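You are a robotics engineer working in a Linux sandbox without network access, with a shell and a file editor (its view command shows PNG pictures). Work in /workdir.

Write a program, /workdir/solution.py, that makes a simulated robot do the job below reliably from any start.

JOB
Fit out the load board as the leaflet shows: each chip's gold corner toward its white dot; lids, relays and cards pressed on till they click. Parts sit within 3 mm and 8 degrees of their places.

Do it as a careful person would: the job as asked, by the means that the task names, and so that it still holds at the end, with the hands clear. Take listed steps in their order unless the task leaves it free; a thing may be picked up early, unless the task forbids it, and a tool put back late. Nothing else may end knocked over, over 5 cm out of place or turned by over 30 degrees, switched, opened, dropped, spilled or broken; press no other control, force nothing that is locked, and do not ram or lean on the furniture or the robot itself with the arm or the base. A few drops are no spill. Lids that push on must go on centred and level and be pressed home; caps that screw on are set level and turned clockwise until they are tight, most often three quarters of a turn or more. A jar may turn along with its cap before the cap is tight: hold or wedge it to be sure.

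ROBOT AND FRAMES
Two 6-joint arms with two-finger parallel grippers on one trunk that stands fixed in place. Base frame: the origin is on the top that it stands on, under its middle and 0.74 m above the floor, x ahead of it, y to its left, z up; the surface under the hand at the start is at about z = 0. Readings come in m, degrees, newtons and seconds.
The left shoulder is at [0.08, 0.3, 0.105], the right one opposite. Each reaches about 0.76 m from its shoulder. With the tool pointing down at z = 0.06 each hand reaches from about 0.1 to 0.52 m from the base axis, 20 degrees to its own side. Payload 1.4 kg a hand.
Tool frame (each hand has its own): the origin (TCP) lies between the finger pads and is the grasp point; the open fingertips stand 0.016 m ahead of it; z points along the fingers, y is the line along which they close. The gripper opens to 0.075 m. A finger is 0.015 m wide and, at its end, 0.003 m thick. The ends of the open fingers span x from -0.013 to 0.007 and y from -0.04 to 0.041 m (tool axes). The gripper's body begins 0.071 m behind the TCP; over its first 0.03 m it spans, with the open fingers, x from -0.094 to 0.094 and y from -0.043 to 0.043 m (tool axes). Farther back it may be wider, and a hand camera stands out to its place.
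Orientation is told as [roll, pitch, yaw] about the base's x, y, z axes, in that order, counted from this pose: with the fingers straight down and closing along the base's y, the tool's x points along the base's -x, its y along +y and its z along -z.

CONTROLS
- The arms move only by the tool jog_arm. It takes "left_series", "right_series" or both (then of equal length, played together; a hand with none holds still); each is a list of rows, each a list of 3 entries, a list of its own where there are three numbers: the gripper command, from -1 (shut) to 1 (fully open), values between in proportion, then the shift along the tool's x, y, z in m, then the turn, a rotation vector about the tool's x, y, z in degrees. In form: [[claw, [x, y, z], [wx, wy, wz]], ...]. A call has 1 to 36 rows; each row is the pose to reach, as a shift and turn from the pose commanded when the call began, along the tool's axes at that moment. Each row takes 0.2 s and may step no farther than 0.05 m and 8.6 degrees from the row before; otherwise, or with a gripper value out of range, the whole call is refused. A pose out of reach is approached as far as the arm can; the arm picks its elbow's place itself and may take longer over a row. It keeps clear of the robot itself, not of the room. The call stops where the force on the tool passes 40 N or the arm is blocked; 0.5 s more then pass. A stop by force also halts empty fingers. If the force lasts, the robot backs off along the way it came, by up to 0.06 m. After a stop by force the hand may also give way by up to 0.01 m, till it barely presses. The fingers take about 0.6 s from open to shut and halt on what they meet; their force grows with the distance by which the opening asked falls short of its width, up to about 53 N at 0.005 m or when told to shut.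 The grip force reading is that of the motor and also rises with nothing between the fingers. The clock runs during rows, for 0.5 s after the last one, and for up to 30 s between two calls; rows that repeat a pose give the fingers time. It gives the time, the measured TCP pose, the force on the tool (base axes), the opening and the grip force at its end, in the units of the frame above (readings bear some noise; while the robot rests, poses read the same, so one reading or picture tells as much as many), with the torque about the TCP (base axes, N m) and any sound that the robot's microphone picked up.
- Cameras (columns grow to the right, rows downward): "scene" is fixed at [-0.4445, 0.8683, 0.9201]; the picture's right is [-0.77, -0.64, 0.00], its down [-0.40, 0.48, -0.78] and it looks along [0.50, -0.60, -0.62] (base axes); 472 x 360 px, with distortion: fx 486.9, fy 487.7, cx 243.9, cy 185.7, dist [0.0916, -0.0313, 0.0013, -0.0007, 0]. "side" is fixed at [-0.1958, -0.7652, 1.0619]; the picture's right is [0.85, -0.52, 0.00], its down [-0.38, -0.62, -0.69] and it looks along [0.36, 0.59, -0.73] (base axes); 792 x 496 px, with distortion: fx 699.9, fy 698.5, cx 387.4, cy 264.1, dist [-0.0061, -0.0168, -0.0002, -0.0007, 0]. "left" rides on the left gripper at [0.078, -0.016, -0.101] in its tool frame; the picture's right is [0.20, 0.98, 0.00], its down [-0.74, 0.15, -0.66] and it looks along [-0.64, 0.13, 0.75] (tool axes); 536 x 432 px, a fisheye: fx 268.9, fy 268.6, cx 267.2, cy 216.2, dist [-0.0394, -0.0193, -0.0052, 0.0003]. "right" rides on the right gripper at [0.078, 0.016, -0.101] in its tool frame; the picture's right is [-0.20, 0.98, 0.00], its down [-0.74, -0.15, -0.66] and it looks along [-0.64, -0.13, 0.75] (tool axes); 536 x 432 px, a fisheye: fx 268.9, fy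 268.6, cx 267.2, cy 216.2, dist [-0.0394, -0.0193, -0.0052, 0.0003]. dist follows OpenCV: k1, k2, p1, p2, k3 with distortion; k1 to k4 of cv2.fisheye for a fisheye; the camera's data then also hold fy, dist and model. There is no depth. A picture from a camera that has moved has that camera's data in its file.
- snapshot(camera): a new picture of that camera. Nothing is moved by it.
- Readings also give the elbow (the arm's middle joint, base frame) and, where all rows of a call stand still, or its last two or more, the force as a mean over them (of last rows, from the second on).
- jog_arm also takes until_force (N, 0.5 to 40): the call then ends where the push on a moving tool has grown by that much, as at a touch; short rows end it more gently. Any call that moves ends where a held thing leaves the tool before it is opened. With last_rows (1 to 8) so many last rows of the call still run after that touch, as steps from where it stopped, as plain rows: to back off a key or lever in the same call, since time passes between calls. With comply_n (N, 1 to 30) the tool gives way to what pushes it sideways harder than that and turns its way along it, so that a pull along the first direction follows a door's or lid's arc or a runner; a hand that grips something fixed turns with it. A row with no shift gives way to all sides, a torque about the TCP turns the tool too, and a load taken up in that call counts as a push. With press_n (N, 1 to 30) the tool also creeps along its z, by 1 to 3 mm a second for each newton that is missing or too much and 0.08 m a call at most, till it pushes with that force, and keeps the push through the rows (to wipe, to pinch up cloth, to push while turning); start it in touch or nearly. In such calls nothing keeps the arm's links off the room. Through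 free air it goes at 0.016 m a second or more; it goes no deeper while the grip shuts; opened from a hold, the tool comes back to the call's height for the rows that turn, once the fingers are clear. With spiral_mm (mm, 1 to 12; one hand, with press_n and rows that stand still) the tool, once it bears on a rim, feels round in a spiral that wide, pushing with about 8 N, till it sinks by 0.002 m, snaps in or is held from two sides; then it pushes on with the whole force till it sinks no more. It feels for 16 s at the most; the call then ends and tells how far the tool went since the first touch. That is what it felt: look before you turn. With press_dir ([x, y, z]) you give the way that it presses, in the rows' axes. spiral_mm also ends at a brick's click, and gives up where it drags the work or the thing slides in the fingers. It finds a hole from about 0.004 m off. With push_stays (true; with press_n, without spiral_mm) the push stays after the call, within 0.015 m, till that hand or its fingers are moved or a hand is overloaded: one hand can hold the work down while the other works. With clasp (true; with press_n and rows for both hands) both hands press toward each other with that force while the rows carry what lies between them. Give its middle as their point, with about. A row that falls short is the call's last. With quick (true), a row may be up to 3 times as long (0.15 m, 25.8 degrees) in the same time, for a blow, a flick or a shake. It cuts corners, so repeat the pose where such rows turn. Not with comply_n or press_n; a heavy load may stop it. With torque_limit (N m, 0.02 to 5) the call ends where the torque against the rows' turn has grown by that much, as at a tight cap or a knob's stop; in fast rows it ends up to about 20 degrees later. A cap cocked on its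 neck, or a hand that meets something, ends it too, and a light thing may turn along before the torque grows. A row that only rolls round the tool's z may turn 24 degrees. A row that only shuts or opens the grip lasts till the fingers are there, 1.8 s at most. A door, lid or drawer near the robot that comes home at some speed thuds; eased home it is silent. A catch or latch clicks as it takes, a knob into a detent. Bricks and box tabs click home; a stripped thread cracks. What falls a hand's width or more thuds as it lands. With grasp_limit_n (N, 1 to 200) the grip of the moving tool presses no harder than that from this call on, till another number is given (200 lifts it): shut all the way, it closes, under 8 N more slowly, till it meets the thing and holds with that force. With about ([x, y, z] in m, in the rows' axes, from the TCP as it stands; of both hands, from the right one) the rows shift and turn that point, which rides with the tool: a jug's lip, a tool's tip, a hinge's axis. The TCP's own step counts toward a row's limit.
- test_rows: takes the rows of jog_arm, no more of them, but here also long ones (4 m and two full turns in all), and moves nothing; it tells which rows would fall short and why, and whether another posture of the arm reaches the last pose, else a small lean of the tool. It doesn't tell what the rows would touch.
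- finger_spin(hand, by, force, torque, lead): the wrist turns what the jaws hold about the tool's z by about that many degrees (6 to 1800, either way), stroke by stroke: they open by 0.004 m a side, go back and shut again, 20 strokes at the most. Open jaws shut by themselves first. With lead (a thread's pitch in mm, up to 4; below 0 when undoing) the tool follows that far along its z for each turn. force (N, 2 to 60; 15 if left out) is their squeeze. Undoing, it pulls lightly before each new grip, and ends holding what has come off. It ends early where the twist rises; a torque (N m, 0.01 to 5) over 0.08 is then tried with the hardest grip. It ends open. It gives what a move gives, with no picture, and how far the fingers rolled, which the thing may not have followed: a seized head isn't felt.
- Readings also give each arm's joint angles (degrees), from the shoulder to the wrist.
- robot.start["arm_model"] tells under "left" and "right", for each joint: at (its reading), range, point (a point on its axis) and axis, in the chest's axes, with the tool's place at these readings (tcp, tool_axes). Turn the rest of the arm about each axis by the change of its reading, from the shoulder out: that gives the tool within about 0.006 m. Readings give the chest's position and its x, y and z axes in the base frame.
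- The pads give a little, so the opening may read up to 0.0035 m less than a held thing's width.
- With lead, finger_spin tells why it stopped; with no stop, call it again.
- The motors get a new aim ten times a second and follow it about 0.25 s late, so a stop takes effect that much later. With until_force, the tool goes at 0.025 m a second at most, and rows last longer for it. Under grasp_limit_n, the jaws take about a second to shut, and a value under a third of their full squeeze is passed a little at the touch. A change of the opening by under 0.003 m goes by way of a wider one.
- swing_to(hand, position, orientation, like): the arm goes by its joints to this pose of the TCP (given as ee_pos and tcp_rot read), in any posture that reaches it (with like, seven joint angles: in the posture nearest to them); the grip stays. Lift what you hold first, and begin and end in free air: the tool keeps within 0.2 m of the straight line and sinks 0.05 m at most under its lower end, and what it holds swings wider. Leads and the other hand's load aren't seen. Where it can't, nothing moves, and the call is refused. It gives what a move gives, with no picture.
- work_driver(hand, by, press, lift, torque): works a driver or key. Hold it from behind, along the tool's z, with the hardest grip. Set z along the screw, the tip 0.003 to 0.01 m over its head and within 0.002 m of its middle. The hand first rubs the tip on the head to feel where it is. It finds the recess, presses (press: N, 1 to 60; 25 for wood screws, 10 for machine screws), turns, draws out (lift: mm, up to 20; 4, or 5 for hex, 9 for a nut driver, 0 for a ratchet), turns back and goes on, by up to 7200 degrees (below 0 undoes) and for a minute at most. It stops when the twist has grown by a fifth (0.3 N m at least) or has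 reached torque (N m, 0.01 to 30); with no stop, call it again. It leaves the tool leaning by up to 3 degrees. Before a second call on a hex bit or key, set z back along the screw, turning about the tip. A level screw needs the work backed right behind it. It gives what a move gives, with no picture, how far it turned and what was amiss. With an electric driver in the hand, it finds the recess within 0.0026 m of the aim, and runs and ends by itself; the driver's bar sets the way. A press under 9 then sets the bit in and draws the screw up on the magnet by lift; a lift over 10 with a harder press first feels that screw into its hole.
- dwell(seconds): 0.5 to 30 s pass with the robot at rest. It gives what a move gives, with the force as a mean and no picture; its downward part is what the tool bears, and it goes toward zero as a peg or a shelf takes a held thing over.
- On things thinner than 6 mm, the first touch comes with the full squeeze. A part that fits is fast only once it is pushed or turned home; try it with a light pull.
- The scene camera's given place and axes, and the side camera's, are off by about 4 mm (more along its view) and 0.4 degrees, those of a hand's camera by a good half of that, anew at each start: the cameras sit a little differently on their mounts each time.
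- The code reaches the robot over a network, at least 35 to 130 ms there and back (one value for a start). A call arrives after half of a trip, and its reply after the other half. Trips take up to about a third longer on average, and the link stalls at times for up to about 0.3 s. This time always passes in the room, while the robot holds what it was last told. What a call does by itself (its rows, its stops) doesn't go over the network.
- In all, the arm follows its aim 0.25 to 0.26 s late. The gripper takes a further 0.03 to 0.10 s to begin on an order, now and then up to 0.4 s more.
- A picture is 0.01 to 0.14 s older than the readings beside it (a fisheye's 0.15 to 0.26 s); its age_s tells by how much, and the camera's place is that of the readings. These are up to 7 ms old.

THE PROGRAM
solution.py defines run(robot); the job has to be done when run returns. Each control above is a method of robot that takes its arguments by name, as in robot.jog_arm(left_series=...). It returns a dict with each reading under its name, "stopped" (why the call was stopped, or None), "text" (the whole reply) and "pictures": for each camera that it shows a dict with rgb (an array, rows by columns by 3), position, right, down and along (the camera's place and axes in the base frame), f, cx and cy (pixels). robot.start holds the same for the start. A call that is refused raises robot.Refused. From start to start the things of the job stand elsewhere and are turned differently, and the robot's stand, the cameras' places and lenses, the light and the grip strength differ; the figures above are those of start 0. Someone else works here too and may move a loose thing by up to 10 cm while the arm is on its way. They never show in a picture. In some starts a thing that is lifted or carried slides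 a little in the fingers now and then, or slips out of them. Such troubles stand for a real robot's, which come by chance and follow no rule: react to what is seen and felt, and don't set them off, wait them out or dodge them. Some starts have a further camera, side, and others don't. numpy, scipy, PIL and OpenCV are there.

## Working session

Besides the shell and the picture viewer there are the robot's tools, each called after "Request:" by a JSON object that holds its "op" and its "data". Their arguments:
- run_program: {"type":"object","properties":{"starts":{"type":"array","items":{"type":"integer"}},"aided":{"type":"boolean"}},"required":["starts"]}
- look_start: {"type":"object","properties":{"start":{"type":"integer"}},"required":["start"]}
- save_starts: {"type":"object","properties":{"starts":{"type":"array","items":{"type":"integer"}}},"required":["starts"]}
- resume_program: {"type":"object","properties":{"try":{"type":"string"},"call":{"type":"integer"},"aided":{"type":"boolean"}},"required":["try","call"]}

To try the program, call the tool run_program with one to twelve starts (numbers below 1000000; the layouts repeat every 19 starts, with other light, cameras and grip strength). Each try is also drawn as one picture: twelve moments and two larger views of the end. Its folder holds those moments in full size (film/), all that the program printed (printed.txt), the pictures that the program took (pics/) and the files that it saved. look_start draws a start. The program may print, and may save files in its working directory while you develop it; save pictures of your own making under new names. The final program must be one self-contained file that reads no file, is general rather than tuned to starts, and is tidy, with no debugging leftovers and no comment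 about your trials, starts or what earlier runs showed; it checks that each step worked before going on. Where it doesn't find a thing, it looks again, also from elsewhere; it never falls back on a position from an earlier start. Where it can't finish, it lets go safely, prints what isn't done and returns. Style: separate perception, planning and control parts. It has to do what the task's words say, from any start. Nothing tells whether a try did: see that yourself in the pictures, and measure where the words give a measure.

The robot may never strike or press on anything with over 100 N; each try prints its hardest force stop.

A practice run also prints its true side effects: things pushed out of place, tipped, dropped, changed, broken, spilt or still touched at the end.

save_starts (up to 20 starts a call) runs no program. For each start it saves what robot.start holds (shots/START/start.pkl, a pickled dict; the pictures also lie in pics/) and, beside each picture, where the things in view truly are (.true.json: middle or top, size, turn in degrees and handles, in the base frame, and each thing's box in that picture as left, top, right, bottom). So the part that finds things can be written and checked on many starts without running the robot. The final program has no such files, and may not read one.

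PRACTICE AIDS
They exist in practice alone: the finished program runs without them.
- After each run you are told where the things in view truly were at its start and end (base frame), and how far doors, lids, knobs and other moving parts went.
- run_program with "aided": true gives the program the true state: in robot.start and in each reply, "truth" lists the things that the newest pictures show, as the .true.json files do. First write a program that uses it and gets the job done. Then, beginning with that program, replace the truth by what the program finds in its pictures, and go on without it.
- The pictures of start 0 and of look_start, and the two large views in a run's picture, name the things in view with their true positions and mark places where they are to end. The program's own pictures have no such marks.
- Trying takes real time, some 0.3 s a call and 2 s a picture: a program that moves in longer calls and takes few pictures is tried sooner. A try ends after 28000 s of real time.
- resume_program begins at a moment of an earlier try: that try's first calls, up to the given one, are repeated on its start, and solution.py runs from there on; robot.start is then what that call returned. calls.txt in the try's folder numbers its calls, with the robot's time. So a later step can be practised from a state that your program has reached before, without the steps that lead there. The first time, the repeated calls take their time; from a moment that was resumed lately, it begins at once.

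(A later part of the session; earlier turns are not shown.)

```bash
cd /workdir; cat src/l_survey.py
```

```text
from k_arm import *


# ======================================================================================================================
# Control: the survey of the table
# ======================================================================================================================

BOARD_IN_SIGHT = 665.0


class Unfinished(Exception):
    """The job, or a step of it, cannot be done."""


class Part:
    """A part that has been found."""

    def __init__(self, kind, place):
        self.kind, self.pose = kind, place
        self.detours = 0

    @property
    def middle(self):
        return apply(self.pose, self.kind.shape.middle())


class Cell:
    """Both arms and what is known of the table."""

    def __init__(self, robot):
        self.calibration = Calibration({hand: read_mount(robot.start, hand) for hand in SIDES})
        self.arms = {hand: Arm(robot, hand, self.calibration) for hand in SIDES}
        self.surroundings, self.heights = Surroundings(), assumed_heights()
        self.tray, self.loose, self.seated = None, [], {}
        self.hands, self.working = list(SIDES), set(SIDES)
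        self.mishaps, self.felt = {hand: [] for hand in SIDES}, []

    @property
    def board(self):
        return self.calibration.board

    def seated_things(self, board=None):
        return [(step.kind.shape, (self.board if board is None else board) @ step.seat) for step in self.seated.values()]

    def things(self, without=None):
        """The shapes and poses of all that is known to be on the table."""
        things = [(shape, place) for shape, place in ((BOARD, self.board), (TRAY, self.tray)) if place is not None]
        return things + self.seated_things() + [(part.kind.shape, part.pose) for part in self.loose if part is not without]

    def missing(self, kind):
        """How many parts of a kind are neither seated nor known to lie somewhere."""
        return (sum(step.kind is kind and step.name not in self.seated for step in STEPS)
                - sum(part.kind is kind for part in self.loose))

    def terrain(self, without=None):
        return Terrain(self.heights, self.things(without) + self.felt)

    def free_spots(self, without=None):
        return free_spots(self.surroundings, self.terrain(without), self.board, 16)

    def spaces(self, without=None):
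        terrain = self.terrain(without)
        return {hand: Space(hand, self.calibration, terrain, self.mishaps[hand]) for hand in SIDES}

    def travel(self, hand, joints, load=np.zeros((0, 3)), without=None):
        """Takes an arm to a posture through free air, after parking the other."""
        spaces = self.spaces(without)
        for other in self.working - {hand}:
            self._travel(spaces[other], parked_joints(other))
        self.working = {hand}
        self._travel(spaces[hand], joints, load)

    def _travel(self, space, joints, load=np.zeros((0, 3))):
        arm = self.arms[space.hand]
        opening = max(arm.opening, arm.opening_asked)
        way, clearance = space.route(arm.joints, joints, opening, load)
        if clearance < -10 or not space.admits(joints, opening):
            raise Stopped("no clear way")
        arm.follow(way)

    def look_from(self, hand, joints):
        self.travel(hand, joints)
        if self.arms[hand].opening_asked < FULL_OPENING:
            self.arms[hand].set_opening(FULL_OPENING)
        return self.arms[hand].look()

    def park(self):
        for hand in sorted(self.working):
            self._travel(self.spaces()[hand], parked_joints(hand))
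        self.working = set()


class Survey:
    """Calibrates the arms on the board and looks over the table."""

    def __init__(self, cell):
        self.cell, self.calibration = cell, cell.calibration
        self.views, self.sighted, self.traces, self.misses, self.decoys = [], [], [], [], []
        spaces = cell.spaces()
        self.viewpoints = {hand: [joints for joints in viewpoints(hand)
                                  if spaces[hand].travel_clearance(joints, FULL_OPENING, np.zeros((0, 3))) > 5]
                           for hand in SIDES}

    def take(self, hand, joints):
        self.views.append(self.cell.look_from(hand, joints))
        return self.views[-1]

    def relocate(self):
        for view in self.views:
            self.calibration.locate(view)

    def imagined(self, hand, joints):
        """A view as it would be from a posture, without its picture."""
        view = copy.copy(next(view for view in self.views if view.hand == hand))
        view.camera = self.calibration.tool(hand, joints) @ self.calibration.mount(hand)
        view.to_camera = invert(view.camera)
        return view

    def find_board(self):
        for swing in (20, -15, 50):
            for hand, side in SIDES.items():
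                self.take(hand, np.array([-side * swing, -15, 92, 78, 0, 0.0]))
            spots = blob_spots(colour_map(self.views, "green", BOARD_TOP), 124, 250, 1, MAP_CELLS[..., 0] < 400)
            if len(spots) and any(view.shows(spots[0] + flat_offsets(120, 30)).mean() > 0.6 for view in self.views):
                self.calibration.board = shift(*spots[0][:2], BOARD_TOP)
                return
        raise Unfinished("the board was not found")

    def board_share(self, view):
        """How much of the board a view shows from near enough."""
        spots = apply(self.cell.board, lattice(np.linspace(-60, 60, 4), np.linspace(-120, 120, 7), [0]))
        return view.shows(spots).mean() * (norm(view.eye - self.cell.board[:3, 3]) < 470)

    def sight(self, view):
        """Adds a view of the board to the calibration."""
        if view not in self.sighted and self.board_share(self.calibration.locate(view)) > 0.45:
            fit = sight_board(view, self.cell.board, self.calibration.doubt(view))
            if fit is not None:
                self.calibration.add_board(view, fit)
                self.sighted.append(view)

    def calibration_postures(self, hand, count):
        """The postures with the board well in sight that tell most about the arm's errors."""
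        options = []
        for joints in self.viewpoints[hand]:
            view = self.imagined(hand, joints)
            if self.board_share(view) > 0.7:
                camera, twists = self.calibration.camera_jacobian(hand, joints)
                noise = POSE_NOISE * max(1, norm(view.eye - self.cell.board[:3, 3]) / 260) ** 2
                options.append((joints, (adjoint(invert(camera)) @ twists) / noise[:, None]))
        information, chosen = np.diag(ERROR_SPREADS ** -2), []
        for _ in range(min(count, len(options))):
            gains = [np.linalg.slogdet(information + rows.T @ rows)[1] for _, rows in options]
            joints, rows = options.pop(int(np.argmax(gains)))
            information += rows.T @ rows
            chosen.append(joints)
        return chosen

    def covering_postures(self, wanted, count, views):
        """Postures that add most to the sight of the wanted spots in these views, as pairs of hand and joints."""
        def worth(view):
            return view.shows(wanted) * np.clip((340 / norm(wanted - view.eye)) ** 2 - 0.25, 0, 1)

        options = [(hand, joints) for hand in self.cell.hands for joints in self.viewpoints[hand] if joints[4] == 0]
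        worths = np.array([worth(self.imagined(*option)) for option in options])
        cover, chosen = sum((worth(view) for view in views), np.zeros(len(wanted))), []
        while len(chosen) < count:
            gains = (np.exp(-1.5 * cover) * (1 - np.exp(-1.5 * worths))).mean(1)
            if gains.max() < 0.006:
                break
            chosen.append(options[gains.argmax()])
            cover += worths[gains.argmax()]
            worths[gains.argmax()] = 0
        return chosen

    def in_turn(self, hand, postures):
        """The postures in an order that keeps the way short."""
        postures, here = list(postures), self.cell.arms[hand].joints
        while postures:
            here = postures.pop(int(np.argmin([norm((joints - here) * (2, 1, 1, 1, 1, 1)) for joints in postures])))
            yield here

    def calibrate_hand(self, hand):
        """Sights the board from several postures; a picture in which it is missed is tried again with what is learnt."""
        postures = self.calibration_postures(hand, 12)
        for batch in (postures[:6], postures[6:]):
            for joints in self.in_turn(hand, batch):
                self.sight(self.take(hand, joints))
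            own = [view for view in self.views if view.hand == hand]
            for view in own:
                self.sight(view)
            if self.calibration.knows(hand):
                break
        self.calibration.add_fingers(hand, fit_fingers(own, self.calibration.mount(hand)))
        self.relocate()

    def calibrate(self):
        cell = self.cell
        cell.hands = [hand for hand in reversed(SIDES) if norm((cell.board[:3, 3] - arm_base(hand))[:2]) < BOARD_IN_SIGHT]
        for hand in cell.hands:
            self.calibrate_hand(hand)
        cell.hands = [hand for hand in cell.hands if self.calibration.knows(hand)]
        self.views = [view for view in self.views if view.hand in cell.hands]
        if not cell.hands:
            raise Unfinished("the board was not found")

    def overlook(self, wanted, count, views=()):
        """Takes pictures that, with the given ones, show the wanted spots; returns the new ones."""
        chosen, before = self.covering_postures(wanted, count, views), len(self.views)
        for hand in sorted(SIDES, key=lambda hand: hand not in self.cell.working):
            for joints in self.in_turn(hand, [joints for owner, joints in chosen if owner == hand]):
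                self.take(hand, joints)
        return self.views[before:]

    def work_area(self):
        spots = lattice(np.arange(10, 620, 25), np.arange(-560, 561, 25) + self.cell.board[1, 3], [0])
        return spots[np.min([norm(spots - arm_base(hand)) for hand in self.cell.hands], 0) < 660]

    def map_surroundings(self):
        """Works out the heights of all that is not one of the known things."""
        cell = self.cell
        self.traces += cell.things()
        cell.surroundings = Surroundings()
        for view in self.views:
            cell.surroundings.add(view, self.traces)
        cell.heights = cell.surroundings.heights(cell.board)

    def find(self, kind, views, area, least=FAIR_MATCH, **options):
        """Adds the missing parts of a kind that these pictures show to the loose ones."""
        cell = self.cell
        matches = find_parts(kind, views, cell.board, cell.tray, area, cell.missing(kind), cell.things() + self.decoys, **options)
        log(' find', kind.name, [(round(float(m.quality), 2), apply(m.pose, kind.shape.middle()).round().tolist(), round(float(m.pose[2, 2]), 2)) for m in matches]) if options or any(m.quality < GOOD_MATCH for m in matches) or len(matches) < cell.missing(kind) else 0  #D
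        cell.loose += [Part(kind, match.pose) for match in matches if match.quality > least]

    def hunt(self, kind, last_place=None, views=()):
        """Looks for the missing parts of a kind: in the pictures at hand, round a last place, then all over the table."""
        cell, views = self.cell, list(views)
        rounds = [(self.work_area(), 14, True, GOOD_MATCH), (self.work_area(), 0, True, FAIR_MATCH)]
        if last_place is not None:
            spot = apply(last_place, kind.shape.middle()) * (1, 1, 0)
            near, distances = spot + flat_offsets(130, 26), norm(MAP_CELLS - spot)
            rounds = [(near, 0, distances < 140, GOOD_MATCH), (near, 3, distances < 170, GOOD_MATCH)] + rounds
        for wanted, count, area, least in rounds:
            if cell.missing(kind) and count:
                views += self.overlook(wanted, count, views)
            if cell.missing(kind) and views:
                self.find(kind, views, area & cell.surroundings.open_area(), least, thorough=True, last_place=last_place)
        if cell.missing(kind):
            self.decoys = []
        self.map_surroundings()

    def hunt_afresh(self, kind):
        self.cell.loose = [part for part in self.cell.loose if part.kind is not kind]
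        self.hunt(kind)

    def seek(self, part, view):
        """Looks for a part that is not where it was thought to be. A place that has misled twice is passed over."""
        if any(norm(part.middle - spot) < 12 for spot in self.misses):
            self.decoys.append((part.kind.shape, part.pose))
        self.misses.append(part.middle)
        self.cell.loose.remove(part)
        self.hunt(part.kind, part.pose, [view])

    def run(self):
        cell = self.cell
        self.find_board()
        self.calibrate()
        self.overlook(self.work_area(), 16, self.views)
        for view in self.views:
            self.sight(view)
        self.relocate()
        tray = find_tray(self.views, cell.board)
        cell.tray = tray.pose if tray.quality > FAIR_MATCH else None
        self.map_surroundings()
        for kind in KINDS:
            self.find(kind, self.views, cell.surroundings.open_area())
        self.map_surroundings()
```

```bash
cd /workdir; cat src/m_handling.py src/n_job.py
```

```text
from l_survey import *


# ======================================================================================================================
# Control: taking a part, setting it down and seating it
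# ======================================================================================================================

DOWN = np.array([0.0, 0.0, -1.0])
CLICK = "heard: snap"
PRESS_STEP, PRESS_STEPS, DRAG_FORCE = 4.0, 7, 4.5
ENTERED = 2.8
LIGHT_GRIP, FULL_GRIP = 2.5, 200.0


class Lost(Exception):
    """A part is not where it was thought to be."""


def press_till_click(arm, point, floor):
    """Pushes down at a point, harder and harder, till a catch takes or the tool sinks under a floor; tells whether it took."""
    for _ in range(PRESS_STEPS):
        if CLICK in arm.sounds or arm.tool[2, 3] < floor:
            break
        arm.push(point, PRESS_STEP * DOWN)
        log('   press', arm.tool[:3, 3], arm.reply[arm.hand + '_wrist_force'], CLICK in arm.sounds)  #D
    return CLICK in arm.sounds


class Errand:
    """Work of one hand on one part."""

    def __init__(self, cell, part, hand):
        self.cell, self.part, self.kind, self.hand, self.arm = cell, part, part.kind, hand, cell.arms[hand]
        self.view, self.aim = None, self.arm.tool

    @property
    def dropped(self):
        return False

    def travel(self, tool):
        self.cell.travel(self.hand, self.cell.calibration.joints(self.hand, tool))

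    def rise(self, height):
        """Lifts the tool straight up, as far as the arm reaches."""
        def reaches(tool):
            joints = self.cell.calibration.joints(self.hand, tool)
            return min(joint_margin(joints), robot_clearance(self.hand, joints, np.vstack([BODY_SKIN, fingers]))) > 0

        fingers = finger_skin(self.arm.opening)
        tools = [shift(z=step) @ self.arm.tool for step in np.linspace(height, 0, 8)]
        self.arm.straight(next(filter(reaches, tools), tools[-1]))

    def give_up(self):
        self.arm.relax()
        self.rise(np.clip(70 - self.arm.tool[2, 3], 10, 40))

    def let_go(self):
        self.arm.rest()

    def inspect(self, tool, opening):
        """Looks at the part from close by; tells whether it lies about as it was thought to."""
        self.arm.set_opening(opening)
        self.travel(tool)
        self.view, before = self.arm.look(), self.part.pose
        match = look_closely(self.kind, self.view, before, self.cell.things(self.part))
        log(' inspect', match.quality, tw(invert(before) @ match.pose) if match.pose is not None else '')  #D
        show('inspect ' + self.kind.name, self.view, (self.kind.shape, before if match.pose is None else match.pose, self.cell.things(self.part), False))  #D
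        if match.quality < FAIR_MATCH:
            raise Lost(f"the {self.kind.name} is not where it was seen")
        self.part.pose = match.pose
        return norm(match.pose[:3, 3] - before[:3, 3]) < 8 and angle_between(match.pose, before) < 6


class Touching(Errand):
    """Presses on a part or drags it with the fingertips."""

    def __init__(self, cell, part, touch):
        super().__init__(cell, part, touch.hand)
        self.touch = touch

    def drag(self):
        before, way, self.aim = self.part.middle, self.touch.way, self.touch.tool
        self.part.detours += 1
        if not self.inspect(shift(z=LIFT + 10) @ self.touch.tool, self.touch.opening):
            return
        tool = pose(position=self.part.middle - before) @ self.touch.tool
        self.arm.straight(shift(z=12) @ tool, shift(z=5) @ tool)
        self.arm.settle(shift(z=5) @ tool, 1.2)
        self.arm.straight(shift(z=-3) @ tool, step=3, free=False)
        log(' touched', tw(invert(tool) @ self.arm.tool), self.arm.reply[self.hand + '_wrist_force'])  #D
        self.part.pose = pose(position=self.draw(tool, way) * unit(way)) @ self.part.pose
        self.arm.relax()
        self.rise(LIFT + 10)

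    def draw(self, start, way):
        """Bears lightly on the part and pulls as hard as it takes to move it along a way; tells how far it went."""
        done, pull = 0.0, 2.0
        while done < norm(way) - 3 and pull < 2 * DRAG_FORCE:
            tool = pose(position=min(done + 14, norm(way) + 2) * unit(way)) @ start
            lead = self.arm.deflection(apply(self.arm.tool, (0, 0, TIP_INNER[2])), DRAG_FORCE * DOWN + pull * unit(way))
            self.arm.follow([self.cell.calibration.joints(self.hand, tool) + lead], free=False)
            before, done = done, (self.arm.tool - start)[:3, 3] @ unit(way)
            pull += 1.0 * (done < before + 8)
            log(' dragged', done, pull, (self.arm.tool - start)[:3, 3], way, self.arm.reply[self.hand + '_wrist_force'])  #D
        return done

    def press(self):
        """Presses a part home; tells whether it clicked."""
        tool = self.touch.tool
        self.arm.set_opening(self.touch.opening)
        self.travel(shift(z=LIFT) @ tool)
        self.view = self.arm.look()
        board = locate_board(self.view, self.cell.board, self.cell.things()[1:])
        tool = (self.cell.board if board is None else board) @ invert(self.cell.board) @ tool
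        self.arm.straight(shift(z=14) @ tool)
        self.arm.settle(shift(z=14) @ tool, 0.8)
        self.arm.sounds = ""
        self.arm.straight(shift(z=-3) @ tool, step=3, free=False)
        clicked = press_till_click(self.arm, apply(self.arm.tool, (0, 0, TIP_INNER[2])), tool[2, 3] - 5)
        self.arm.relax()
        self.rise(LIFT + 10)
        return clicked


class Handling(Errand):
    """Takes a part and brings it to its seat or to a place on the way."""

    def __init__(self, cell, part, move):
        super().__init__(cell, part, move.hand)
        self.move, self.grip, self.width = move, move.grip.frame, move.grip.hold.width
        self.board, self.origin, self.first_grip, self.gripping = cell.board, part.pose, self.grip, False

    @property
    def held(self):
        """The part's pose while it is in the hand."""
        return self.arm.tool @ invert(self.grip)

    @property
    def holding(self):
        return self.gripping and self.arm.opening > self.width - 5

    @property
    def dropped(self):
        return self.gripping and not self.holding

    def check_hold(self):
        self.part.pose = self.held
        if not self.holding:
            raise Lost(f"the {self.kind.name} slipped out of the fingers")

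    def carry(self, place):
        """Takes the part through free air to a pose."""
        load = apply(invert(self.grip), self.kind.shape.outline())
        self.cell.travel(self.hand, self.cell.calibration.joints(self.hand, place @ self.grip), load, self.part)
        self.check_hold()

    def approach(self):
        self.aim = self.part.pose @ self.move.skew @ self.grip
        return self.inspect(look_pose(self.aim), self.move.opening)

    def take(self):
        place = self.part.pose @ self.move.skew
        self.origin = place
        tool, rise = place @ self.grip, rise_over(self.cell.terrain(self.part), self.kind, place)
        self.arm.straight(shift(z=14) @ tool, shift(z=7) @ tool, shift(z=3) @ tool, shift(z=1) @ tool)
        self.arm.settle(tool, 0.8)
        log(' down', tw(invert(tool) @ self.arm.tool))  #D
        if self.arm.tool[2, 3] > tool[2, 3] + 3.5 or norm(self.arm.tool[:3, 3] - tool[:3, 3]) > 5:
            raise Stopped("the fingers met something")
        self.arm.set_opening(0)
        log(' closed', self.arm.opening, tw(invert(tool) @ self.arm.tool))  #D
        if not -4.5 < self.arm.opening - self.width < 2.5 + angle_between(self.move.skew, np.eye(4)) / 3:
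            raise Stopped("the fingers missed the part")
        slide = to_twist(invert(tool) @ self.arm.tool) * (1, 0, 1, 0, 1, 0)
        self.grip = self.first_grip = self.grip @ from_twist(slide)
        self.gripping = True
        self.rise(rise + 6)
        self.check_hold()

    def sight_held(self, swung=False):
        """Takes a picture and learns from it how the part sits in the fingers."""
        self.view = self.arm.look()
        keep('held', (self.kind, self.view, self.held))  #D
        others = [(BOARD, self.board)] + self.cell.seated_things(self.board)
        match = locate_held(self.kind, self.view, self.held, others, swung)
        log('  held', match.quality, 0, tw(invert(self.arm.tool @ pose(position=PAD_MIDDLE)) @ match.pose @ invert(self.held) @ self.arm.tool @ pose(position=PAD_MIDDLE)))  #D
        if match.quality > POOR_MATCH:
            taken = self.arm.tool @ invert(self.first_grip)
            place = at_likely_distance(self.view, taken, match.pose) if is_small(self.kind) else match.pose
            log('  clipped', (place - match.pose)[:3, 3]) if norm((place - match.pose)[:3, 3]) > 0.3 else 0  #D
            self.grip = invert(place) @ self.arm.tool

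    def release(self, rise):
        self.arm.relax()
        self.part.pose, self.gripping = self.held, False
        self.arm.set_opening(self.arm.opening + RELEASE_GAP + 1)
        self.rise(rise)

    def set_down(self, place):
        rise, self.aim = rise_over(self.cell.terrain(self.part), self.kind, place), place @ self.grip
        self.carry(shift(z=rise) @ place)
        self.sight_held()
        show('stage ' + self.kind.name, self.view, (self.kind.shape, self.held, (), True))  #D
        self.arm.straight(shift(z=9) @ place @ self.grip)
        self.arm.settle(shift(z=9) @ place @ self.grip, 2, 1)
        self.arm.straight(shift(z=-4) @ place @ self.grip, step=3, free=False)
        log(' set down', tw(invert(place) @ self.held), (self.held - place)[:3, 3])  #D
        self.check_hold()
        if self.held[2, 3] - place[2, 3] > 7:
            self.cell.felt.append((self.kind.shape, place))
            raise Stopped("the spot is taken")
        self.release(rise + 10)
        self.part.pose = settled(self.kind, pose(position=(self.part.pose - place)[:3, 3] * (1, 1, 0)) @ place)

    def swivel(self):
        """Turns a card in a light grip till it hangs straight from the fingers, with its foot against a wall."""
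        cost, wall = best_wall(self.cell.spaces(self.part)[self.hand], self.kind, self.grip)
        log('  wall', cost, None if wall is None else wall[:3, 3])  #D
        if wall is None:
            raise Stopped("there is no room to stand the card up")
        start = swivel_way(self.board @ wall, self.grip, [0])[0]
        self.carry(shift(z=LIFT + 4) @ start @ invert(self.grip))
        self.sight_held()
        self.sight_board()
        show('before swivel', self.view, (self.kind.shape, self.held, (), True), (BOARD, self.board, self.cell.seated_things(self.board) + [(self.kind.shape, self.held)], False), z=1.6)  #D
        away, tilt = (self.board @ wall)[:3, 1], abs(tilt_of(self.grip))
        shares = np.linspace(0, 1 + SPRING_BACK / max(tilt, SPRING_BACK), 12)
        way = swivel_way(self.board @ wall, self.grip, shares)
        self.arm.straight(pose(position=8 * away - 2 * DOWN) @ way[0])
        self.arm.set_opening(0, grasp_limit_n=LIGHT_GRIP)
        log('  loosened', self.offset(wall), self.arm.opening, self.arm.reply[self.hand + '_grip_force'])  #D
        try:
            self.arm.straight(*[pose(position=-4 * away + (7 - 10 * min(share, 1)) * DOWN) @ tool
                                for tool, share in zip(way, shares)], free=False)
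            log('  swung', (self.arm.tool - way[-1])[:3, 3], self.arm.opening, self.arm.reply[self.hand + '_grip_force'])  #D
            self.arm.relax()
        finally:
            self.arm.set_opening(0, grasp_limit_n=FULL_GRIP)
        self.grip = swivelled(self.grip)
        self.arm.straight(*[pose(position=5 * away - height * DOWN) @ self.arm.tool for height in (4, 20)])
        self.sight_held(swung=True)
        log('  tilt', tilt_of(self.grip), apply(self.grip, PAD_MIDDLE), 'true', truth(self.arm.robot, self.kind))  #D
        show('after swivel', self.view, (self.kind.shape, self.held, (), True), z=2.5)  #D
        self.check_hold()
        if abs(tilt_of(self.grip)) > tilt / 2:
            self.cell.mishaps[self.hand].append(start)

    def sight_board(self):
        """Learns from the last picture where the board is, as this hand sees it."""
        board = locate_board(self.view, self.board, self.cell.seated_things(self.board) + [(self.kind.shape, self.held)])
        log('  board', None if board is None else tw(invert(self.board) @ board))  #D
        self.board = self.board if board is None else board

    def offset(self, seat):
        """Where the held part is, from its seat, in the board's axes."""
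        return (invert(self.board) @ self.held - seat)[:3, 3]

    def over(self, seat, height):
        """The tool's pose with the part at a height over its seat."""
        return self.board @ shift(z=height) @ seat @ self.grip

    def line_up(self, seat, height):
        """Brings the part to a height right over its seat, as seen in pictures of both."""
        for looks in range(1, 5):
            self.sight_held()
            self.sight_board()
            others = self.cell.seated_things(self.board) + [(self.kind.shape, self.held)]  #D
            show('seat ' + self.kind.name, self.view, (self.kind.shape, self.held, (), True), (BOARD, self.board, others, False), z=1.6)  #D
            tool = self.over(seat, height)
            space = self.cell.spaces(self.part)[self.hand]
            if not space.admits(space.joints(self.over(seat, 0)), self.width):
                raise Stopped("the part has turned in the fingers")
            before = norm(self.offset(seat)[:2])
            for tolerance in (0.45, 0.6, 0.9, 1.3, 1.8):
                offset = self.offset(seat) - (0, 0, height)
                if norm(offset[:2]) > tolerance or offset[2] > 1.5 + tolerance or angle_between(self.arm.tool, tool) > 1:
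                    self.arm.straight(shift(z=4) @ tool, tool)
                    log('  now', self.offset(seat), angle_between(self.arm.tool, tool))  #D
            self.check_hold()
            if looks > 1 and before < 1.5:
                break
        if norm(self.offset(seat)[:2]) > 5:
            raise Stopped("the part cannot be brought over its seat")

    def lies_under(self, seat, height):
        """Whether the part is in line with its seat and less than a height over it."""
        offset = self.offset(seat)
        return offset[2] < height and norm(offset[:2]) < 3.5

    def has_entered(self, seat, height):
        return CLICK in self.arm.sounds or self.lies_under(seat, height)

    def push_till_under(self, seat, height, steps):
        for _ in range(steps):
            if not self.lies_under(seat, height):
                self.arm.push(self.held[:3, 3], PRESS_STEP * DOWN)
                log('  pushed', self.offset(seat), self.arm.reply[self.hand + '_wrist_force'])  #D

    def push_home(self, seat):
        """Pushes a part that has entered its seat all the way in; tells whether it got there."""
        self.arm.straight(self.over(seat, -3), step=6, free=False)
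        log('  home', self.offset(seat), self.arm.reply[self.hand + '_wrist_force'])  #D
        if self.kind.clicks and not press_till_click(self.arm, self.held[:3, 3], self.over(seat, -3)[2, 3]):
            return False
        self.push_till_under(seat, 1.2, 2 if self.kind.clicks else 3)
        return CLICK in self.arm.sounds or self.lies_under(seat, 3)

    def insert(self, seat, entry, spiral):
        """Lowers the part into its seat, feeling for the way past the rim or pins if need be; tells whether it is home."""
        self.arm.sounds = ""
        self.arm.straight(self.over(seat, max(-2, entry - 9)), step=3, free=False)
        log('  in', self.offset(seat), entry, self.arm.reply[self.hand + '_wrist_force'])  #D
        self.push_till_under(seat, entry - ENTERED, 1)
        if self.has_entered(seat, entry - ENTERED) and self.push_home(seat):
            return True
        self.check_hold()
        self.arm.relax()
        self.arm.feel_round(DOWN, 5, spiral)
        log('  spiral', self.offset(seat), self.arm.reply[self.hand + '_wrist_force'])  #D
        self.check_hold()
        return self.has_entered(seat, entry - ENTERED / 2) and self.push_home(seat)

    def seat(self, step):
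        """Puts the part in its seat and lets go; tells whether it clicked."""
        seat = invert(self.cell.board) @ self.move.goal
        entry = self.kind.entry - step.seat[2, 3]
        for _ in range(3 if self.kind in CARDS else 0):
            tools = [self.over(seat, 2), self.over(seat, entry + 12)]
            strain = posture_cost(self.cell.spaces(self.part)[self.hand], tools, self.width)
            if abs(tilt_of(self.grip)) > (SLIGHT_TILT if strain < np.inf else SPRING_BACK):
                self.swivel()
        self.aim = self.move.goal @ self.grip
        self.carry(self.board @ shift(z=entry + 12) @ seat)
        for attempt in range(3):
            self.line_up(seat, entry + 2.5)
            if self.insert(seat, entry, 4 + 1.5 * attempt):
                break
            self.arm.relax()
            if self.kind.clicks and attempt and self.has_entered(seat, entry - ENTERED):
                break
            self.arm.straight(self.over(seat, entry + 8))
        else:
            raise Stopped("the part does not go in")
        self.release(entry + 24)
        log('  released', (invert(self.board) @ self.part.pose - seat)[:3, 3], CLICK in self.arm.sounds)  #D
        self.part.pose = self.cell.board @ seat
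        return CLICK in self.arm.sounds

    def give_up(self):
        """Leaves the part in a safe place and takes the hand away."""
        if self.gripping:
            self.part.pose = self.held
        if not self.holding:
            if self.arm.opening > 3:
                self.arm.set_opening(max(self.move.opening, self.arm.opening))
            super().give_up()
            return
        self.arm.relax()
        self.rise(max(0, rise_over(self.cell.terrain(self.part), self.kind, self.held)))
        place = refuge(self.cell.spaces(self.part)[self.hand], self.kind, self.move.grip._replace(frame=self.grip),
                       self.cell.free_spots(self.part))
        self.set_down(self.origin if place is None else place)

    def let_go(self):
        """Lowers the part straight down onto whatever is there, and opens the fingers."""
        if self.holding:
            gap = self.cell.terrain(self.part).clearance(apply(self.held, self.kind.shape.outline()), 0)
            self.arm.straight(shift(z=-gap - 3) @ self.arm.tool, free=False)
            self.release(LIFT)
from m_handling import *


# ======================================================================================================================
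# Control: the job
# ======================================================================================================================

MOVES_PER_STEP, HUNTS_PER_STEP = 14, 2


class Job:
    """Works through the leaflet's steps."""

    def __init__(self, robot):
        self.cell = Cell(robot)
        self.survey = Survey(self.cell)

    def spaces(self, without):
        return {hand: space for hand, space in self.cell.spaces(without).items() if hand in self.cell.hands}

    def choose(self, step):
        """The part to go for next, and the move or drag to make with it."""
        cell = self.cell
        planners = {part: Planner(self.spaces(part), step.kind, part.pose, cell.board @ step.seat)
                    for part in cell.loose if part.kind is step.kind}
        for part in sorted(planners, key=lambda part: planners[part].promise() - part.detours):
            action = plan_action(planners[part], cell.free_spots(part)[max(0, part.detours - 3):], cell.tray, part.detours)
            if action:
                return part, action
        return None, None

    def confirm(self, step, view):
        """Whether a step's part shows in its seat, in this picture or else in one from elsewhere."""
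        seated = [other for other in self.cell.seated.values() if other is not step]
        if sits_in_seat(step, view, self.cell.board, seated):
            return True
        return any(sits_in_seat(step, other, self.cell.board, seated)
                   for other in self.survey.overlook(apply(self.cell.board @ step.seat, flat_offsets(40, 20)), 2))

    def press_home(self, step, part):
        """Presses on a part that stands in its seat; tells whether it clicked."""
        for _ in range(2):
            touch = plan_press(self.spaces(part), step.kind, part.pose)
            log(' top press', touch and (touch.hand, touch.cost))  #D
            if touch and Touching(self.cell, part, touch).press():
                return True
        return False

    def record(self, step, part):
        self.cell.loose.remove(part)
        self.cell.seated[step.name] = step

    def bring(self, step, errand):
        """Makes one move with a part."""
        part, move = errand.part, errand.move
        if not errand.approach():
            return
        errand.take()
        if not move.final:
            errand.set_down(move.goal)
            part.detours += 1
            return
        clicked = errand.seat(step) or (step.kind.clicks and self.press_home(step, part))
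        if clicked: sits_in_seat(step, errand.arm.look(), self.cell.board, list(self.cell.seated.values()))  #D
        if not clicked and not self.confirm(step, errand.arm.look()):
            raise Lost(f"the {step.kind.name} does not sit in its seat")
        self.record(step, part)

    def adopt(self, step):
        """Takes a step as done if its part has been found in its seat."""
        for part in self.cell.loose:
            if part.kind is step.kind and in_place(step.kind, part.pose, self.cell.board @ step.seat):
                log('ADOPT', step.name)  #D
                if step.kind.clicks:
                    self.press_home(step, part)
                self.record(step, part)
                return True
        return False

    def advance(self, step):
        """Makes the next move toward a step, and recovers if it goes wrong; tells whether there was a move to make."""
        part, action = self.choose(step)
        if part is None:
            log('NO PLAN', [p.middle for p in self.cell.loose if p.kind is step.kind])  #D
            return False
        log(step.name, 'at', part.middle.round(), action.hand, round(action.cost, 1), 'DRAG %s' % action.way if isinstance(action, Touch) else ('final' if action.final else 'stage %s' % action.goal[:3, 3].round(), round(lean_of(part.pose @ action.skew @ action.grip.frame)), round(lean_of(action.goal @ action.grip.frame)), action.grip.hold.width, action.opening))  #D
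        errand = (Touching if isinstance(action, Touch) else Handling)(self.cell, part, action)
        try:
            if isinstance(action, Touch):
                errand.drag()
            else:
                self.bring(step, errand)
        except Exception as trouble:
            log('TROUBLE', why(trouble), truth(errand.arm.robot, step.kind))  #D
            self.recover(errand, trouble)
        return True

    def recover(self, errand, trouble):
        """Clears the hand, and looks for the part if it is no longer known where it is."""
        lost = False
        for way_out in (errand.give_up, errand.give_up, errand.let_go, errand.give_up):
            lost = lost or isinstance(trouble, Lost) or errand.dropped
            if not lost:
                self.cell.mishaps[errand.hand].append(errand.aim)
            try:
                way_out()
                break
            except Exception as further:
                log('TROUBLE again', why(further))  #D
                trouble = further
        if lost:
            self.survey.seek(errand.part, errand.arm.look())

    def do(self, step):
        """Works on a step till it is done. With no move to make, it looks afresh for the parts."""
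        hunts, self.cell.mishaps = 0, {hand: [] for hand in SIDES}
        for _ in range(MOVES_PER_STEP):
            try:
                if step.name in self.cell.seated or self.adopt(step) or hunts > HUNTS_PER_STEP:
                    break
                if not self.advance(step):
                    hunts += 1
                    if hunts <= HUNTS_PER_STEP:
                        self.survey.hunt_afresh(step.kind)
            except Exception as trouble:
                log('TROUBLE outside', why(trouble))  #D
                print(f"{step.name}: {trouble}")

    def work(self):
        if self.cell.board is None:
            self.survey.run()
            checkpoint(self, 'survey')  #D
        for step in STEPS * 2:
            if step.name not in self.cell.seated and (step.base is None or step.base in self.cell.seated):
                self.do(step)
                checkpoint(self, str(STEPS.index(step)), step)  #D

    def finish(self):
        """Takes the hands out of the way, and tells what is left undone."""
        try:
            self.cell.park()
        except Stopped as trouble:
            print(f"The arms could not be parked: {trouble}")
        undone = [step.name for step in STEPS if step.name not in self.cell.seated]
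        print("Not done: " + ", ".join(undone) if undone else "The board is fitted out.")


def run(robot):
    job = Job(robot)
    try:
        job.work()
    except Exception as trouble:
        print(f"The job had to be broken off: {trouble}")
    job.finish()
```

```bash
cd /workdir; cat src/g_finder.py
```

```text
from f_search import *


# ======================================================================================================================
# Perception: finding the board, the tray and the parts
# ======================================================================================================================

MAP_STEP = 4
MAP_CELLS = lattice(np.arange(-80, 760, MAP_STEP), np.arange(-800, 1000, MAP_STEP), [0]).reshape(210, 450, 3)
SIGHT = 560.0
GOOD_MATCH, FAIR_MATCH, POOR_MATCH = 1.75, 1.5, 1.25

# Points on the board that show its green, and points that do not.
BOARD_BARE = np.vstack([lattice((36, 48), (82, -82), [0]), lattice([12], SOCKETS_Y, [0]),
                        lattice([SITE_X], (0, 80, -80), [0]), lattice((-48, 48), SLOTS_Y, [0])])
BOARD_FITTINGS = np.vstack([lattice([SOCKET_X], SOCKETS_Y, [SOCKET_TOP / 2]), lattice([SITE_X], SITES_Y, [0]),
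                            lattice((-22, 0, 22), SLOTS_Y, [SLOT_TOP / 2])])
BOARD_HOPS = [from_twist(sign * step * TWIST_UNITS) for step in np.diag([4, 4, 7, 2.5, 4, 1.8]) for sign in (-1, 1)]

Match = namedtuple("Match", "quality pose")
NO_MATCH = Match(0.0, None)


def fit_fingers(views, mount):
    """Fits the open fingers in several pictures of one hand, with the tool at the origin."""
    fixed = [copy.copy(view) for view in views]
    for view in fixed:
        view.locate(np.eye(4), mount)
        view.zones &= 1
    return refine(fixed, FINGERS, np.eye(4), Prior(np.eye(4), mount, (3, 3, 4, 0.2, 0.2, 0.2)),
                  reaches=(14, 9, 6, 4, 2.5, 2))


def colour_map(views, colour, height):
    """How much the table's cells show a colour at a height, over all pictures."""
    total, weights = np.zeros(MAP_CELLS.shape[:2]), np.zeros(MAP_CELLS.shape[:2])
    for view in views:
        distances = norm(MAP_CELLS - view.eye)
        near = distances < SIGHT
        pixels = view.project(MAP_CELLS[near] + (0, 0, height))
        weight = (view.zone_at(pixels) == 0) * (SIGHT / distances[near]) ** 2
        total[near] += weight * likeness(view, colour, lookup(view.rgb, pixels))
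        weights[near] += weight
    return total / np.maximum(weights, 1)


def blob_spots(colours, size_x, size_y, count, allowed=True):
    """The spots where a patch of about this size stands out most from what is round it."""
    inner, outer = (tuple(int(factor * size / MAP_STEP) | 1 for size in (size_y, size_x)) for factor in (1, 2))
    response = cv2.GaussianBlur(cv2.blur(colours, inner) - 0.8 * cv2.blur(colours, outer), (0, 0), 1) * allowed
    peaks = np.argwhere((response == cv2.dilate(response, np.ones(inner[::-1], np.uint8))) & (response > 0.1))
    peaks = peaks[np.argsort(-response[tuple(peaks.T)])[:count]]
    return MAP_CELLS[tuple(peaks.T)]


def best_views(views, point, radius, count):
    """The pictures that show most of a spot from nearest by."""
    spots = point + flat_offsets(radius, radius / 2)
    ranked = sorted(((view.shows(spots).mean() ** 2 / norm(point - view.eye) ** 2, index)
                     for index, view in enumerate(views)), reverse=True)
    return [views[index] for worth, index in ranked[:count] if worth > max(0.15 * ranked[0][0], 0.25 / SIGHT ** 2)]


def board_outline(grow):
    corners = np.array([(-1, -1), (1, -1), (1, 1), (-1, 1), (-1, -1)]) * (BOARD_SIZE / 2 + grow)
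    return np.vstack([np.linspace((*start, 0), (*end, 0), 14, endpoint=False) for start, end in zip(corners, corners[1:])])


def board_cover(view, green, size):
    """How much each pixel looks like the board, with the gaps that fittings and glare leave in its green filled in."""
    kernel = cv2.getStructuringElement(cv2.MORPH_ELLIPSE, (int(36 / size) | 1,) * 2)
    filled = cv2.morphologyEx(green, cv2.MORPH_CLOSE, kernel, borderType=cv2.BORDER_REFLECT)
    return (filled + np.maximum(filled, 1 - likeness(view, "table", view.rgb))) / 2


def spot_board(view, guess, covariance):
    """Draws twists of the board from a covariance, and narrows them down to one that lays it on the picture's green."""
    def sample(image, points, blur):
        turned = np.einsum("nij,kj->nki", Rotation.from_rotvec(twists[:, 3:]).as_matrix(), points)
        pixels = view.project(apply(guess, turned + twists[:, None, :3]))
        return np.where(view.zone_at(pixels) == 0, lookup(cv2.GaussianBlur(image, (0, 0), blur / size), pixels), np.nan)

    green, size = likeness(view, "green", view.rgb), view.pixel_size(guess[:3, 3])
    cover, generator = board_cover(view, green, size), np.random.default_rng(0)
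    stiffness, mean, covariance = np.linalg.inv(covariance), np.zeros(6), 2 * covariance
    for margin in (18, 15, 12, 9, 7, 5, 4, 3, 3):
        twists = generator.multivariate_normal(mean, covariance, 700)
        within, without = (sample(cover, board_outline(grow), 0.5 * margin) for grow in (-margin, margin + 4))
        bare, fitted = (sample(green, points, 0.4 * margin + 2) for points in (BOARD_BARE, BOARD_FITTINGS))
        scores = (np.nan_to_num(within - without, nan=0.3).mean(1)
                  + 0.5 * (np.nan_to_num(bare, nan=0.7).mean(1) - np.nan_to_num(fitted, nan=0.4).mean(1)))
        best = twists[np.argsort(0.002 * np.sum(twists @ stiffness * twists, 1) - scores)[:35]]
        mean, covariance = best.mean(0), 1.5 * np.cov(best.T) + 0.05 * covariance
    return guess @ from_twist(mean)


def sight_board(view, guess, covariance, others=()):
    """Fits the board in one picture, in which it appears off by a twist of that covariance; None unless it fits well."""
    prior = Prior(guess, guess, 3 + 3 * np.sqrt(np.diag(covariance)) / TWIST_UNITS)

    def fitted(place):
        return refine([view], BOARD, place, prior, others, reaches=(5, 3.5, 2.5, 2))

    def best(*fits):
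        return max(fits, key=lambda fit: fit.support)

    fit = fitted(guess)
    if fit.support < 0.84:
        fit = best(fit, fitted(spot_board(view, guess, covariance)))
    for hop in BOARD_HOPS * 2:
        if fit.support < 0.84:
            fit = best(fit, fitted(fit.pose @ hop))
    return fit if fit.support > 0.72 and fit.count > 120 else None


def borrowed_edges(view, shape, place, others):
    """Which of a shape's edge points lie, in the picture, on an edge of one of the other things."""
    pixels, normals = image_normals(view, place, *visible_edges(view, shape, place, others)[:2])
    borrowed, size = np.zeros(len(pixels), bool), view.pixel_size(place[:3, 3])
    middle = view.project(apply(place, shape.middle()))
    for other, other_place in others:
        near = norm(view.project(apply(other_place, other.points)) - middle) < (shape.radius() + 8) / size
        near[near] = in_sight(view, other, other_place, other.points[near])
        their_pixels, their_normals = image_normals(view, other_place, other.points[near], other.tangents[near])
        gaps = pixels[:, None] - their_pixels
        borrowed |= ((abs(np.sum(gaps * their_normals, 2)) < 0.5 + 1.8 / size) & (norm(gaps) < 1 + 3.5 / size)
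                     & (abs(normals @ their_normals.T) > 0.95)).any(1)
    return borrowed


def judge(views, shape, colour, place, spread, others=(), seated=False):
    """Refines a rough pose, which may be off by about the spread in the world's axes, and rates the result."""
    prior = Prior(place, pose(position=apply(place, shape.middle())), spread)
    quality, place = rate(views, shape, colour, refine(views, shape, place, prior, others), others)
    if quality > POOR_MATCH and not seated:
        borrowed = np.concatenate([borrowed_edges(view, shape, place, others) for view in views])
        sunk = -apply(place, shape.vertices())[:, 2].min()
        quality -= 1.6 * max(0, borrowed.mean() - 0.15) + 0.4 * max(0, sunk - 3)
    return Match(quality, place)


def rate(views, shape, colour, fit, others=(), held=False):
    score = search(views, shape, colour, [fit.pose], np.zeros((1, 3)), others, held)[0][0]
    return Match((score + fit.support) * min(1, fit.count / 40), fit.pose)


def better(*matches):
    return max(matches, key=lambda match: match.quality, default=NO_MATCH)


def find_tray(views, board):
    """The tray lies near the board; its pockets tell its front from its back."""
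    near_board = norm(MAP_CELLS - board[:3, 3]) < 420
    best = NO_MATCH
    for spot in blob_spots(colour_map(views, "grey", TRAY_TOP), 170, 150, 3, near_board):
        seen_in = best_views(views, spot, 80, 3)
        if seen_in:
            places = [pose(position=spot) @ turn_z(heading) for heading in range(-45, 46, 3)]
            rough = search(seen_in, TRAY, "grey", places, flat_offsets(36, 3), blur=2.0)[0][1]
            best = better(best, *[judge(seen_in, TRAY, "grey", rough @ turn_z(heading), (5, 5, 1, 0.4, 0.4, 3))
                                  for heading in (0, 180)])
    return best


def lying_poses(kind, lies, spot, floor):
    """The poses in which a part may lie at a spot, coarsely."""
    for lie in lies:
        upright = abs(lie[2, 2]) > 0.99
        headings = [0] if upright and kind.symmetry == ROUND else range(0, 360 // kind.symmetry if upright else 360, 12)
        for heading in headings:
            yield resting(kind, turn_z(heading) @ lie, spot[0], spot[1], floor)


def nearby_poses(kind, place, turns, leans=(0,), rises=(0,)):
    middle = apply(place, kind.shape.middle())
    return [shift(z=rise) @ turned_about(place, middle, turn_z(turn) @ turn_x(roll) @ turn_y(lean))
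            for turn, roll, lean, rise in lattice(turns, leans, leans, rises)]


def track(kind, views, place, reach, others=()):
    """Finds a part again near where it was."""
    turns = (0,) if kind.symmetry == ROUND else (-8, -4, 0, 4, 8)
    rough = search(views, kind.shape, kind.colour, nearby_poses(kind, place, turns), flat_offsets(reach, reach / 6), others)
    flat = max(abs(place[2, :3] @ lie[2, :3]) for lie in kind.lies) > cos(2.5)
    spread = (4, 4, 1, 0.7, 0.7, 4) if flat else (4, 4, 2, 4, 4, 4)
    return judge(views, kind.shape, kind.colour, rough[0][1], spread, others)


def find_at(kind, views, spot, floor, others=(), thorough=False):
    """The likeliest pose of a part near a spot; a thorough search also tries the rarer ways to lie."""
    views = best_views(views, spot + (0, 0, floor + 10), kind.shape.radius(), 3)
    if not views:
        return NO_MATCH
    lies = kind.lies if thorough else kind.lies[:3 if kind in RELAYS else 1]
    rough = search(views, kind.shape, kind.colour, list(lying_poses(kind, lies, spot, floor)), flat_offsets(14, 2),
                   others, blur=1.8, keep=5 if thorough else 3)
    matches = [track(kind, views, place, 3, others) for score, place in rough if score > max(0.4, 0.8 * rough[0][0])]
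    rarity = 0.0 if kind in RELAYS + CARDS else 0.2
    return better(*[Match(quality - rarity * (place[2, 2] < 0.5), place) for quality, place in matches])


def find_leaning(kind, views, match, others=()):
    """Tries whether a part that fits badly when flat is propped up on something."""
    views = best_views(views, apply(match.pose, kind.shape.middle()), kind.shape.radius(), 3)
    for lean, rises, reach in ((16, (3, 9), 12), (6, (-2, 2), 5)):
        if views and match.quality < GOOD_MATCH + 0.4:
            places = nearby_poses(kind, match.pose, (-lean * 0.7, 0, lean * 0.7), (-lean, 0, lean), rises)
            rough = search(views, kind.shape, kind.colour, places, flat_offsets(reach, reach / 5), others,
                           blur=1.3 + lean / 20, keep=5)
            best = better(*[judge(views, kind.shape, kind.colour, place, (5, 5, 4, 8, 8, 8), others) for _, place in rough])
            match = best if best.quality > match.quality + 0.05 else match
    return match


def gold_corner_turned(views, place):
    """A chip's pose, turned by the quarter turns that put its gold corner where the pictures show it."""
    patch = lattice((-11, -9, -7), (7, 9, 11), [5])
    options = [place @ turn_z(turn) for turn in (0, 90, 180, 270)]
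    return max(options, key=lambda option: sum(
        np.mean(likeness(view, "gold", lookup(view.rgb, view.project(apply(option, patch)))) * view.shows(apply(option, patch)))
        for view in views))


def right_way_round(kind, views, match, others, seated=False):
    """Settles what a part's outline leaves open: where a chip's gold corner is, and at which end a relay's plug."""
    if kind is CHIP:
        return match._replace(pose=gold_corner_turned(views, match.pose))
    if kind in RELAYS:
        flipped = match.pose @ shift(z=PLUG_LENGTH + RELAY_HEIGHT) @ OVERTURNED
        return better(match, judge(views, kind.shape, kind.colour, flipped, (2, 2, 2, 2, 2, 2), others, seated))
    return match


def look_closely(kind, view, place, others):
    """A part's pose in a picture taken from close by, given roughly where it lies."""
    match = right_way_round(kind, [view], track(kind, [view], place, 12, others), others)
    match = judge([view], kind.shape, kind.colour, match.pose, (3, 3, 2.5, 1.2, 1.2, 3), others)
    floor = max(0.0, apply(place, kind.shape.vertices())[:, 2].min())
    for height in {0.0, floor * (floor > 7)} if match.quality < GOOD_MATCH or kind in RELAYS else ():
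        other = find_at(kind, [view], apply(place, kind.shape.middle()) * (1, 1, 0), height, others, True)
        if match.quality < GOOD_MATCH and other.quality > 1:
            other = better(other, find_at(kind, [view], apply(other.pose, kind.shape.middle()) * (1, 1, 0), height, others, True))
        match = right_way_round(kind, [view], other, others) if other.quality > match.quality + 0.1 else match
    return find_leaning(kind, [view], match, others) if 0.8 < match.quality < GOOD_MATCH else match


def locate_board(view, place, others):
    """The board's pose in a picture taken from close by, or None."""
    prior = Prior(place, place, (4, 4, 4, 1.5, 1.5, 1.5))
    fit = refine([view], BOARD, place, prior, others, reaches=(7, 4, 2.5, 2))
    for hop in BOARD_HOPS:
        if fit.support < 0.75:
            fit = max(fit, refine([view], BOARD, place @ hop, prior, others, reaches=(7, 4, 2.5, 2)),
                      key=lambda fit: fit.support)
    log('  board fit', fit.support, fit.count)  #D
    return fit.pose if fit.support > 0.6 and fit.count > 80 else None


def in_place(kind, place, seat):
    """Whether a part's pose is that of a seat."""
    tilt = np.degrees(np.arccos(np.clip(place[2, :3] @ seat[2, :3], -1, 1)))
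    turn = tilt if kind.symmetry == ROUND else min(angle_between(place, seat @ twin) for twin in twins(kind))
    return norm(place[:3, 3] - seat[:3, 3]) < 2.5 and turn < 6


def sits_in_seat(step, view, board, seated):
    """Whether a picture shows a part in its seat, the right way round; seated holds the steps done before."""
    kind = step.kind

    def things(place, steps):
        return [(other.kind.shape, place @ other.seat) for other in steps]

    seen = locate_board(view, board, things(board, seated + [step]))
    board = board if seen is None else seen
    seat, others = board @ step.seat, [(BOARD, board)] + things(board, seated)
    match = judge([view], kind.shape, kind.colour, seat, (2, 2, 2.5, 2.5, 2.5, 3), others, seated=True)
    match = right_way_round(kind, [view], match, others, seated=True)
    log(' SEAT', step.name, match.quality, tw(invert(seat) @ match.pose))  #D
    show('done ' + kind.name, view, (kind.shape, match.pose, others, False))  #D
    return match.quality > GOOD_MATCH and in_place(kind, match.pose, seat)


def coverage(kind, view, places):
    """How much of a held card's colour each of its poses accounts for, as a share of the most that any of them does."""
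    pads = apply(view.tool, PAD_MIDDLE)
    across = unit(np.cross(view.tool[:3, 1], pads - view.eye))
    points = pads + flat_offsets(kind.shape.radius() + 24, 1.2)[:, :2] @ (across, view.tool[:3, 1])
    points = points[view.shows(points)]
    votes = 2 * likeness(view, kind.colour, lookup(view.rgb, view.project(points))) - 1
    sums = np.array([votes @ kind.shape.blocks(apply(back, view.eye), apply(back, points), np.inf, 0.0)
                     for back in map(invert, places)])
    return sums / max(sums.max(), 100)


def locate_held(kind, view, place, others, swung=False):
    """Fits a part in the fingers: where it was, unless it fits clearly better slid or turned, or is known to have swung."""
    pads = view.tool @ pose(position=PAD_MIDDLE)

    def fitted(guess):
        fit = refine([view], kind.shape, guess, Prior(guess, pads, (1.5, 0.3, 1.5, 0.4, 0.8, 0.4)), others, held=True)
        return rate([view], kind.shape, kind.colour, fit, others, held=True)

    def ranked(matches, costs=0.0):
        worths = np.array([match.quality for match in matches]) - costs
        if kind in CARDS:
            worths += coverage(kind, view, [match.pose for match in matches])
        return [matches[index] for index in np.argsort(-worths)]

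    def searched(middle, tilts, reach):
        places = [pads @ turn_y(tilt) @ invert(pads) @ middle for tilt in tilts]
        slides = lattice(np.arange(-reach, reach + 0.1), [0], np.arange(-0.6 * reach, reach + 1.1)) @ pads[:3, :3].T
        found = search([view], kind.shape, kind.colour, places, slides, others, held=True, keep=len(places))
        return [fitted(match.pose) for match in ranked([Match(*pair) for pair in found])[:7]]

    def surprise(before, after):
        slide = apply(after @ invert(before), pads[:3, 3]) - pads[:3, 3]
        return 0.12 + 0.03 * norm(slide[:2]) + 0.01 * abs(slide[2]) + 0.015 * angle_between(before, after)

    match = fitted(place)
    if swung:
        matches = [match] + searched(place, range(-126, 127, 3), 7)
        return ranked(matches, np.array([0.003 * angle_between(place, other.pose) for other in matches]))[0]
    if match.quality < GOOD_MATCH + 0.3:
        moved = searched(match.pose, range(-24, 25, 3), 9) + [fitted(shift(z=-drop) @ match.pose) for drop in (2, 4, 7)]
        return ranked([match] + moved, np.array([0] + [surprise(match.pose, other.pose) for other in moved]))[0]
    return match


def at_likely_distance(view, taken, seen):
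    """How far off a held part is shows poorly: it is about as far as when it was taken, but for a slide up or down."""
    pads, closing = apply(view.tool, PAD_MIDDLE), view.tool[:3, 1]
    ray = unit(pads - view.eye - closing * (closing @ (pads - view.eye)))
    across, slide = np.cross(closing, ray), apply(seen @ invert(taken), pads) - pads
    by_sliding = ray[2] * across[2] * (slide @ across) / (across[2] ** 2 + 0.03)
    likely = np.clip(slide @ ray, min(0, by_sliding) - 1.2, max(0, by_sliding) + 1.2)
    return pose(position=(likely - slide @ ray) * ray) @ seen


def find_again(kind, views, place, others):
    """Looks for a part about where it was last, though perhaps askew."""
    views = best_views(views, apply(place, kind.shape.middle()), kind.shape.radius(), 3)
    if not views:
        return NO_MATCH
    return right_way_round(kind, views, find_leaning(kind, views, track(kind, views, place, 6, others), others), others)


def find_on_tray(kind, views, tray, others=()):
    """Looks for parts in their own places on the tray."""
    matches = []
    for home in kind.homes:
        seen_in = best_views(views, apply(tray @ home, kind.shape.middle()), kind.shape.radius(), 3)
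        if seen_in:
            places = [tray @ shift(z=rise) @ home for rise in ((0,) if kind is CHIP else (-2, 0, 2))]
            score, place = search(seen_in, kind.shape, kind.colour, places, flat_offsets(3, 1), others)[0]
            if score > 0.35:
                matches.append(judge(seen_in, kind.shape, kind.colour, place, (2, 2, 1.5, 1.5, 1.5, 3), others))
    return matches


def inside(shape, place, points, margin=0.0):
    """Which points lie over or under the shape."""
    local = apply(invert(place), points)[..., :2]
    return (abs(local - shape.middle()[:2]) < np.ptp(shape.vertices(), axis=0)[:2] / 2 + margin).all(-1)


def distinct(kind, matches, others):
    """The matches from the best on, without those where a better one or a known part of that build is."""
    chosen, taken = [], [apply(place, shape.middle()) for shape, place in others if shape is kind.shape]
    for match in sorted(matches, key=lambda match: -match.quality):
        if match.pose is not None:
            middle = apply(match.pose, kind.shape.middle())
            if all(norm(middle - other) > 0.75 * kind.shape.radius() for other in taken):
                chosen.append(match)
                taken.append(middle)
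    return chosen


def find_parts(kind, views, board, tray, area, count, others=(), thorough=False, last_place=None):
    """The best matches for loose parts of a kind in an area, at most count of them and none where a known one is."""
    matches = find_on_tray(kind, views, tray, others) if tray is not None else []
    matches += [find_again(kind, views, last_place, others)] if last_place is not None else []
    fixtures = [(BOARD, board, BOARD_TOP)] + [(TRAY, tray, TRAY_TOP)] * (tray is not None)
    height = apply(resting(kind, kind.lies[0], 0, 0), kind.shape.vertices())[:, 2].max() * 0.8
    size, colour = 1.15 * kind.shape.radius(), kind.colour.split(" or ")[0]
    on_table = ~np.any([inside(shape, place, MAP_CELLS, -4) for shape, place, _ in fixtures], 0)
    spots = [(spot, 0.0) for spot in blob_spots(colour_map(views, colour, height) * on_table, size, size,
                                                count + (14 if thorough else 6), area)]
    for shape, place, top in fixtures * thorough:
        spots += [(spot, top) for spot in blob_spots(colour_map(views, colour, top + height), size, size, 5,
                                                     inside(shape, place, MAP_CELLS))]
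    for spot, floor in spots:
        if sum(match.quality > GOOD_MATCH for match in distinct(kind, matches, others)) >= count:
            break
        match = find_at(kind, views, spot, floor, others, thorough)
        propped = any(inside(shape, place, spot, kind.shape.radius()) for shape, place, _ in fixtures)
        if match.quality > 0.8 and propped and (thorough or kind in CARDS):
            match = find_leaning(kind, views, match, others)
        matches.append(match)
    return distinct(kind, matches, others)[:count]
```

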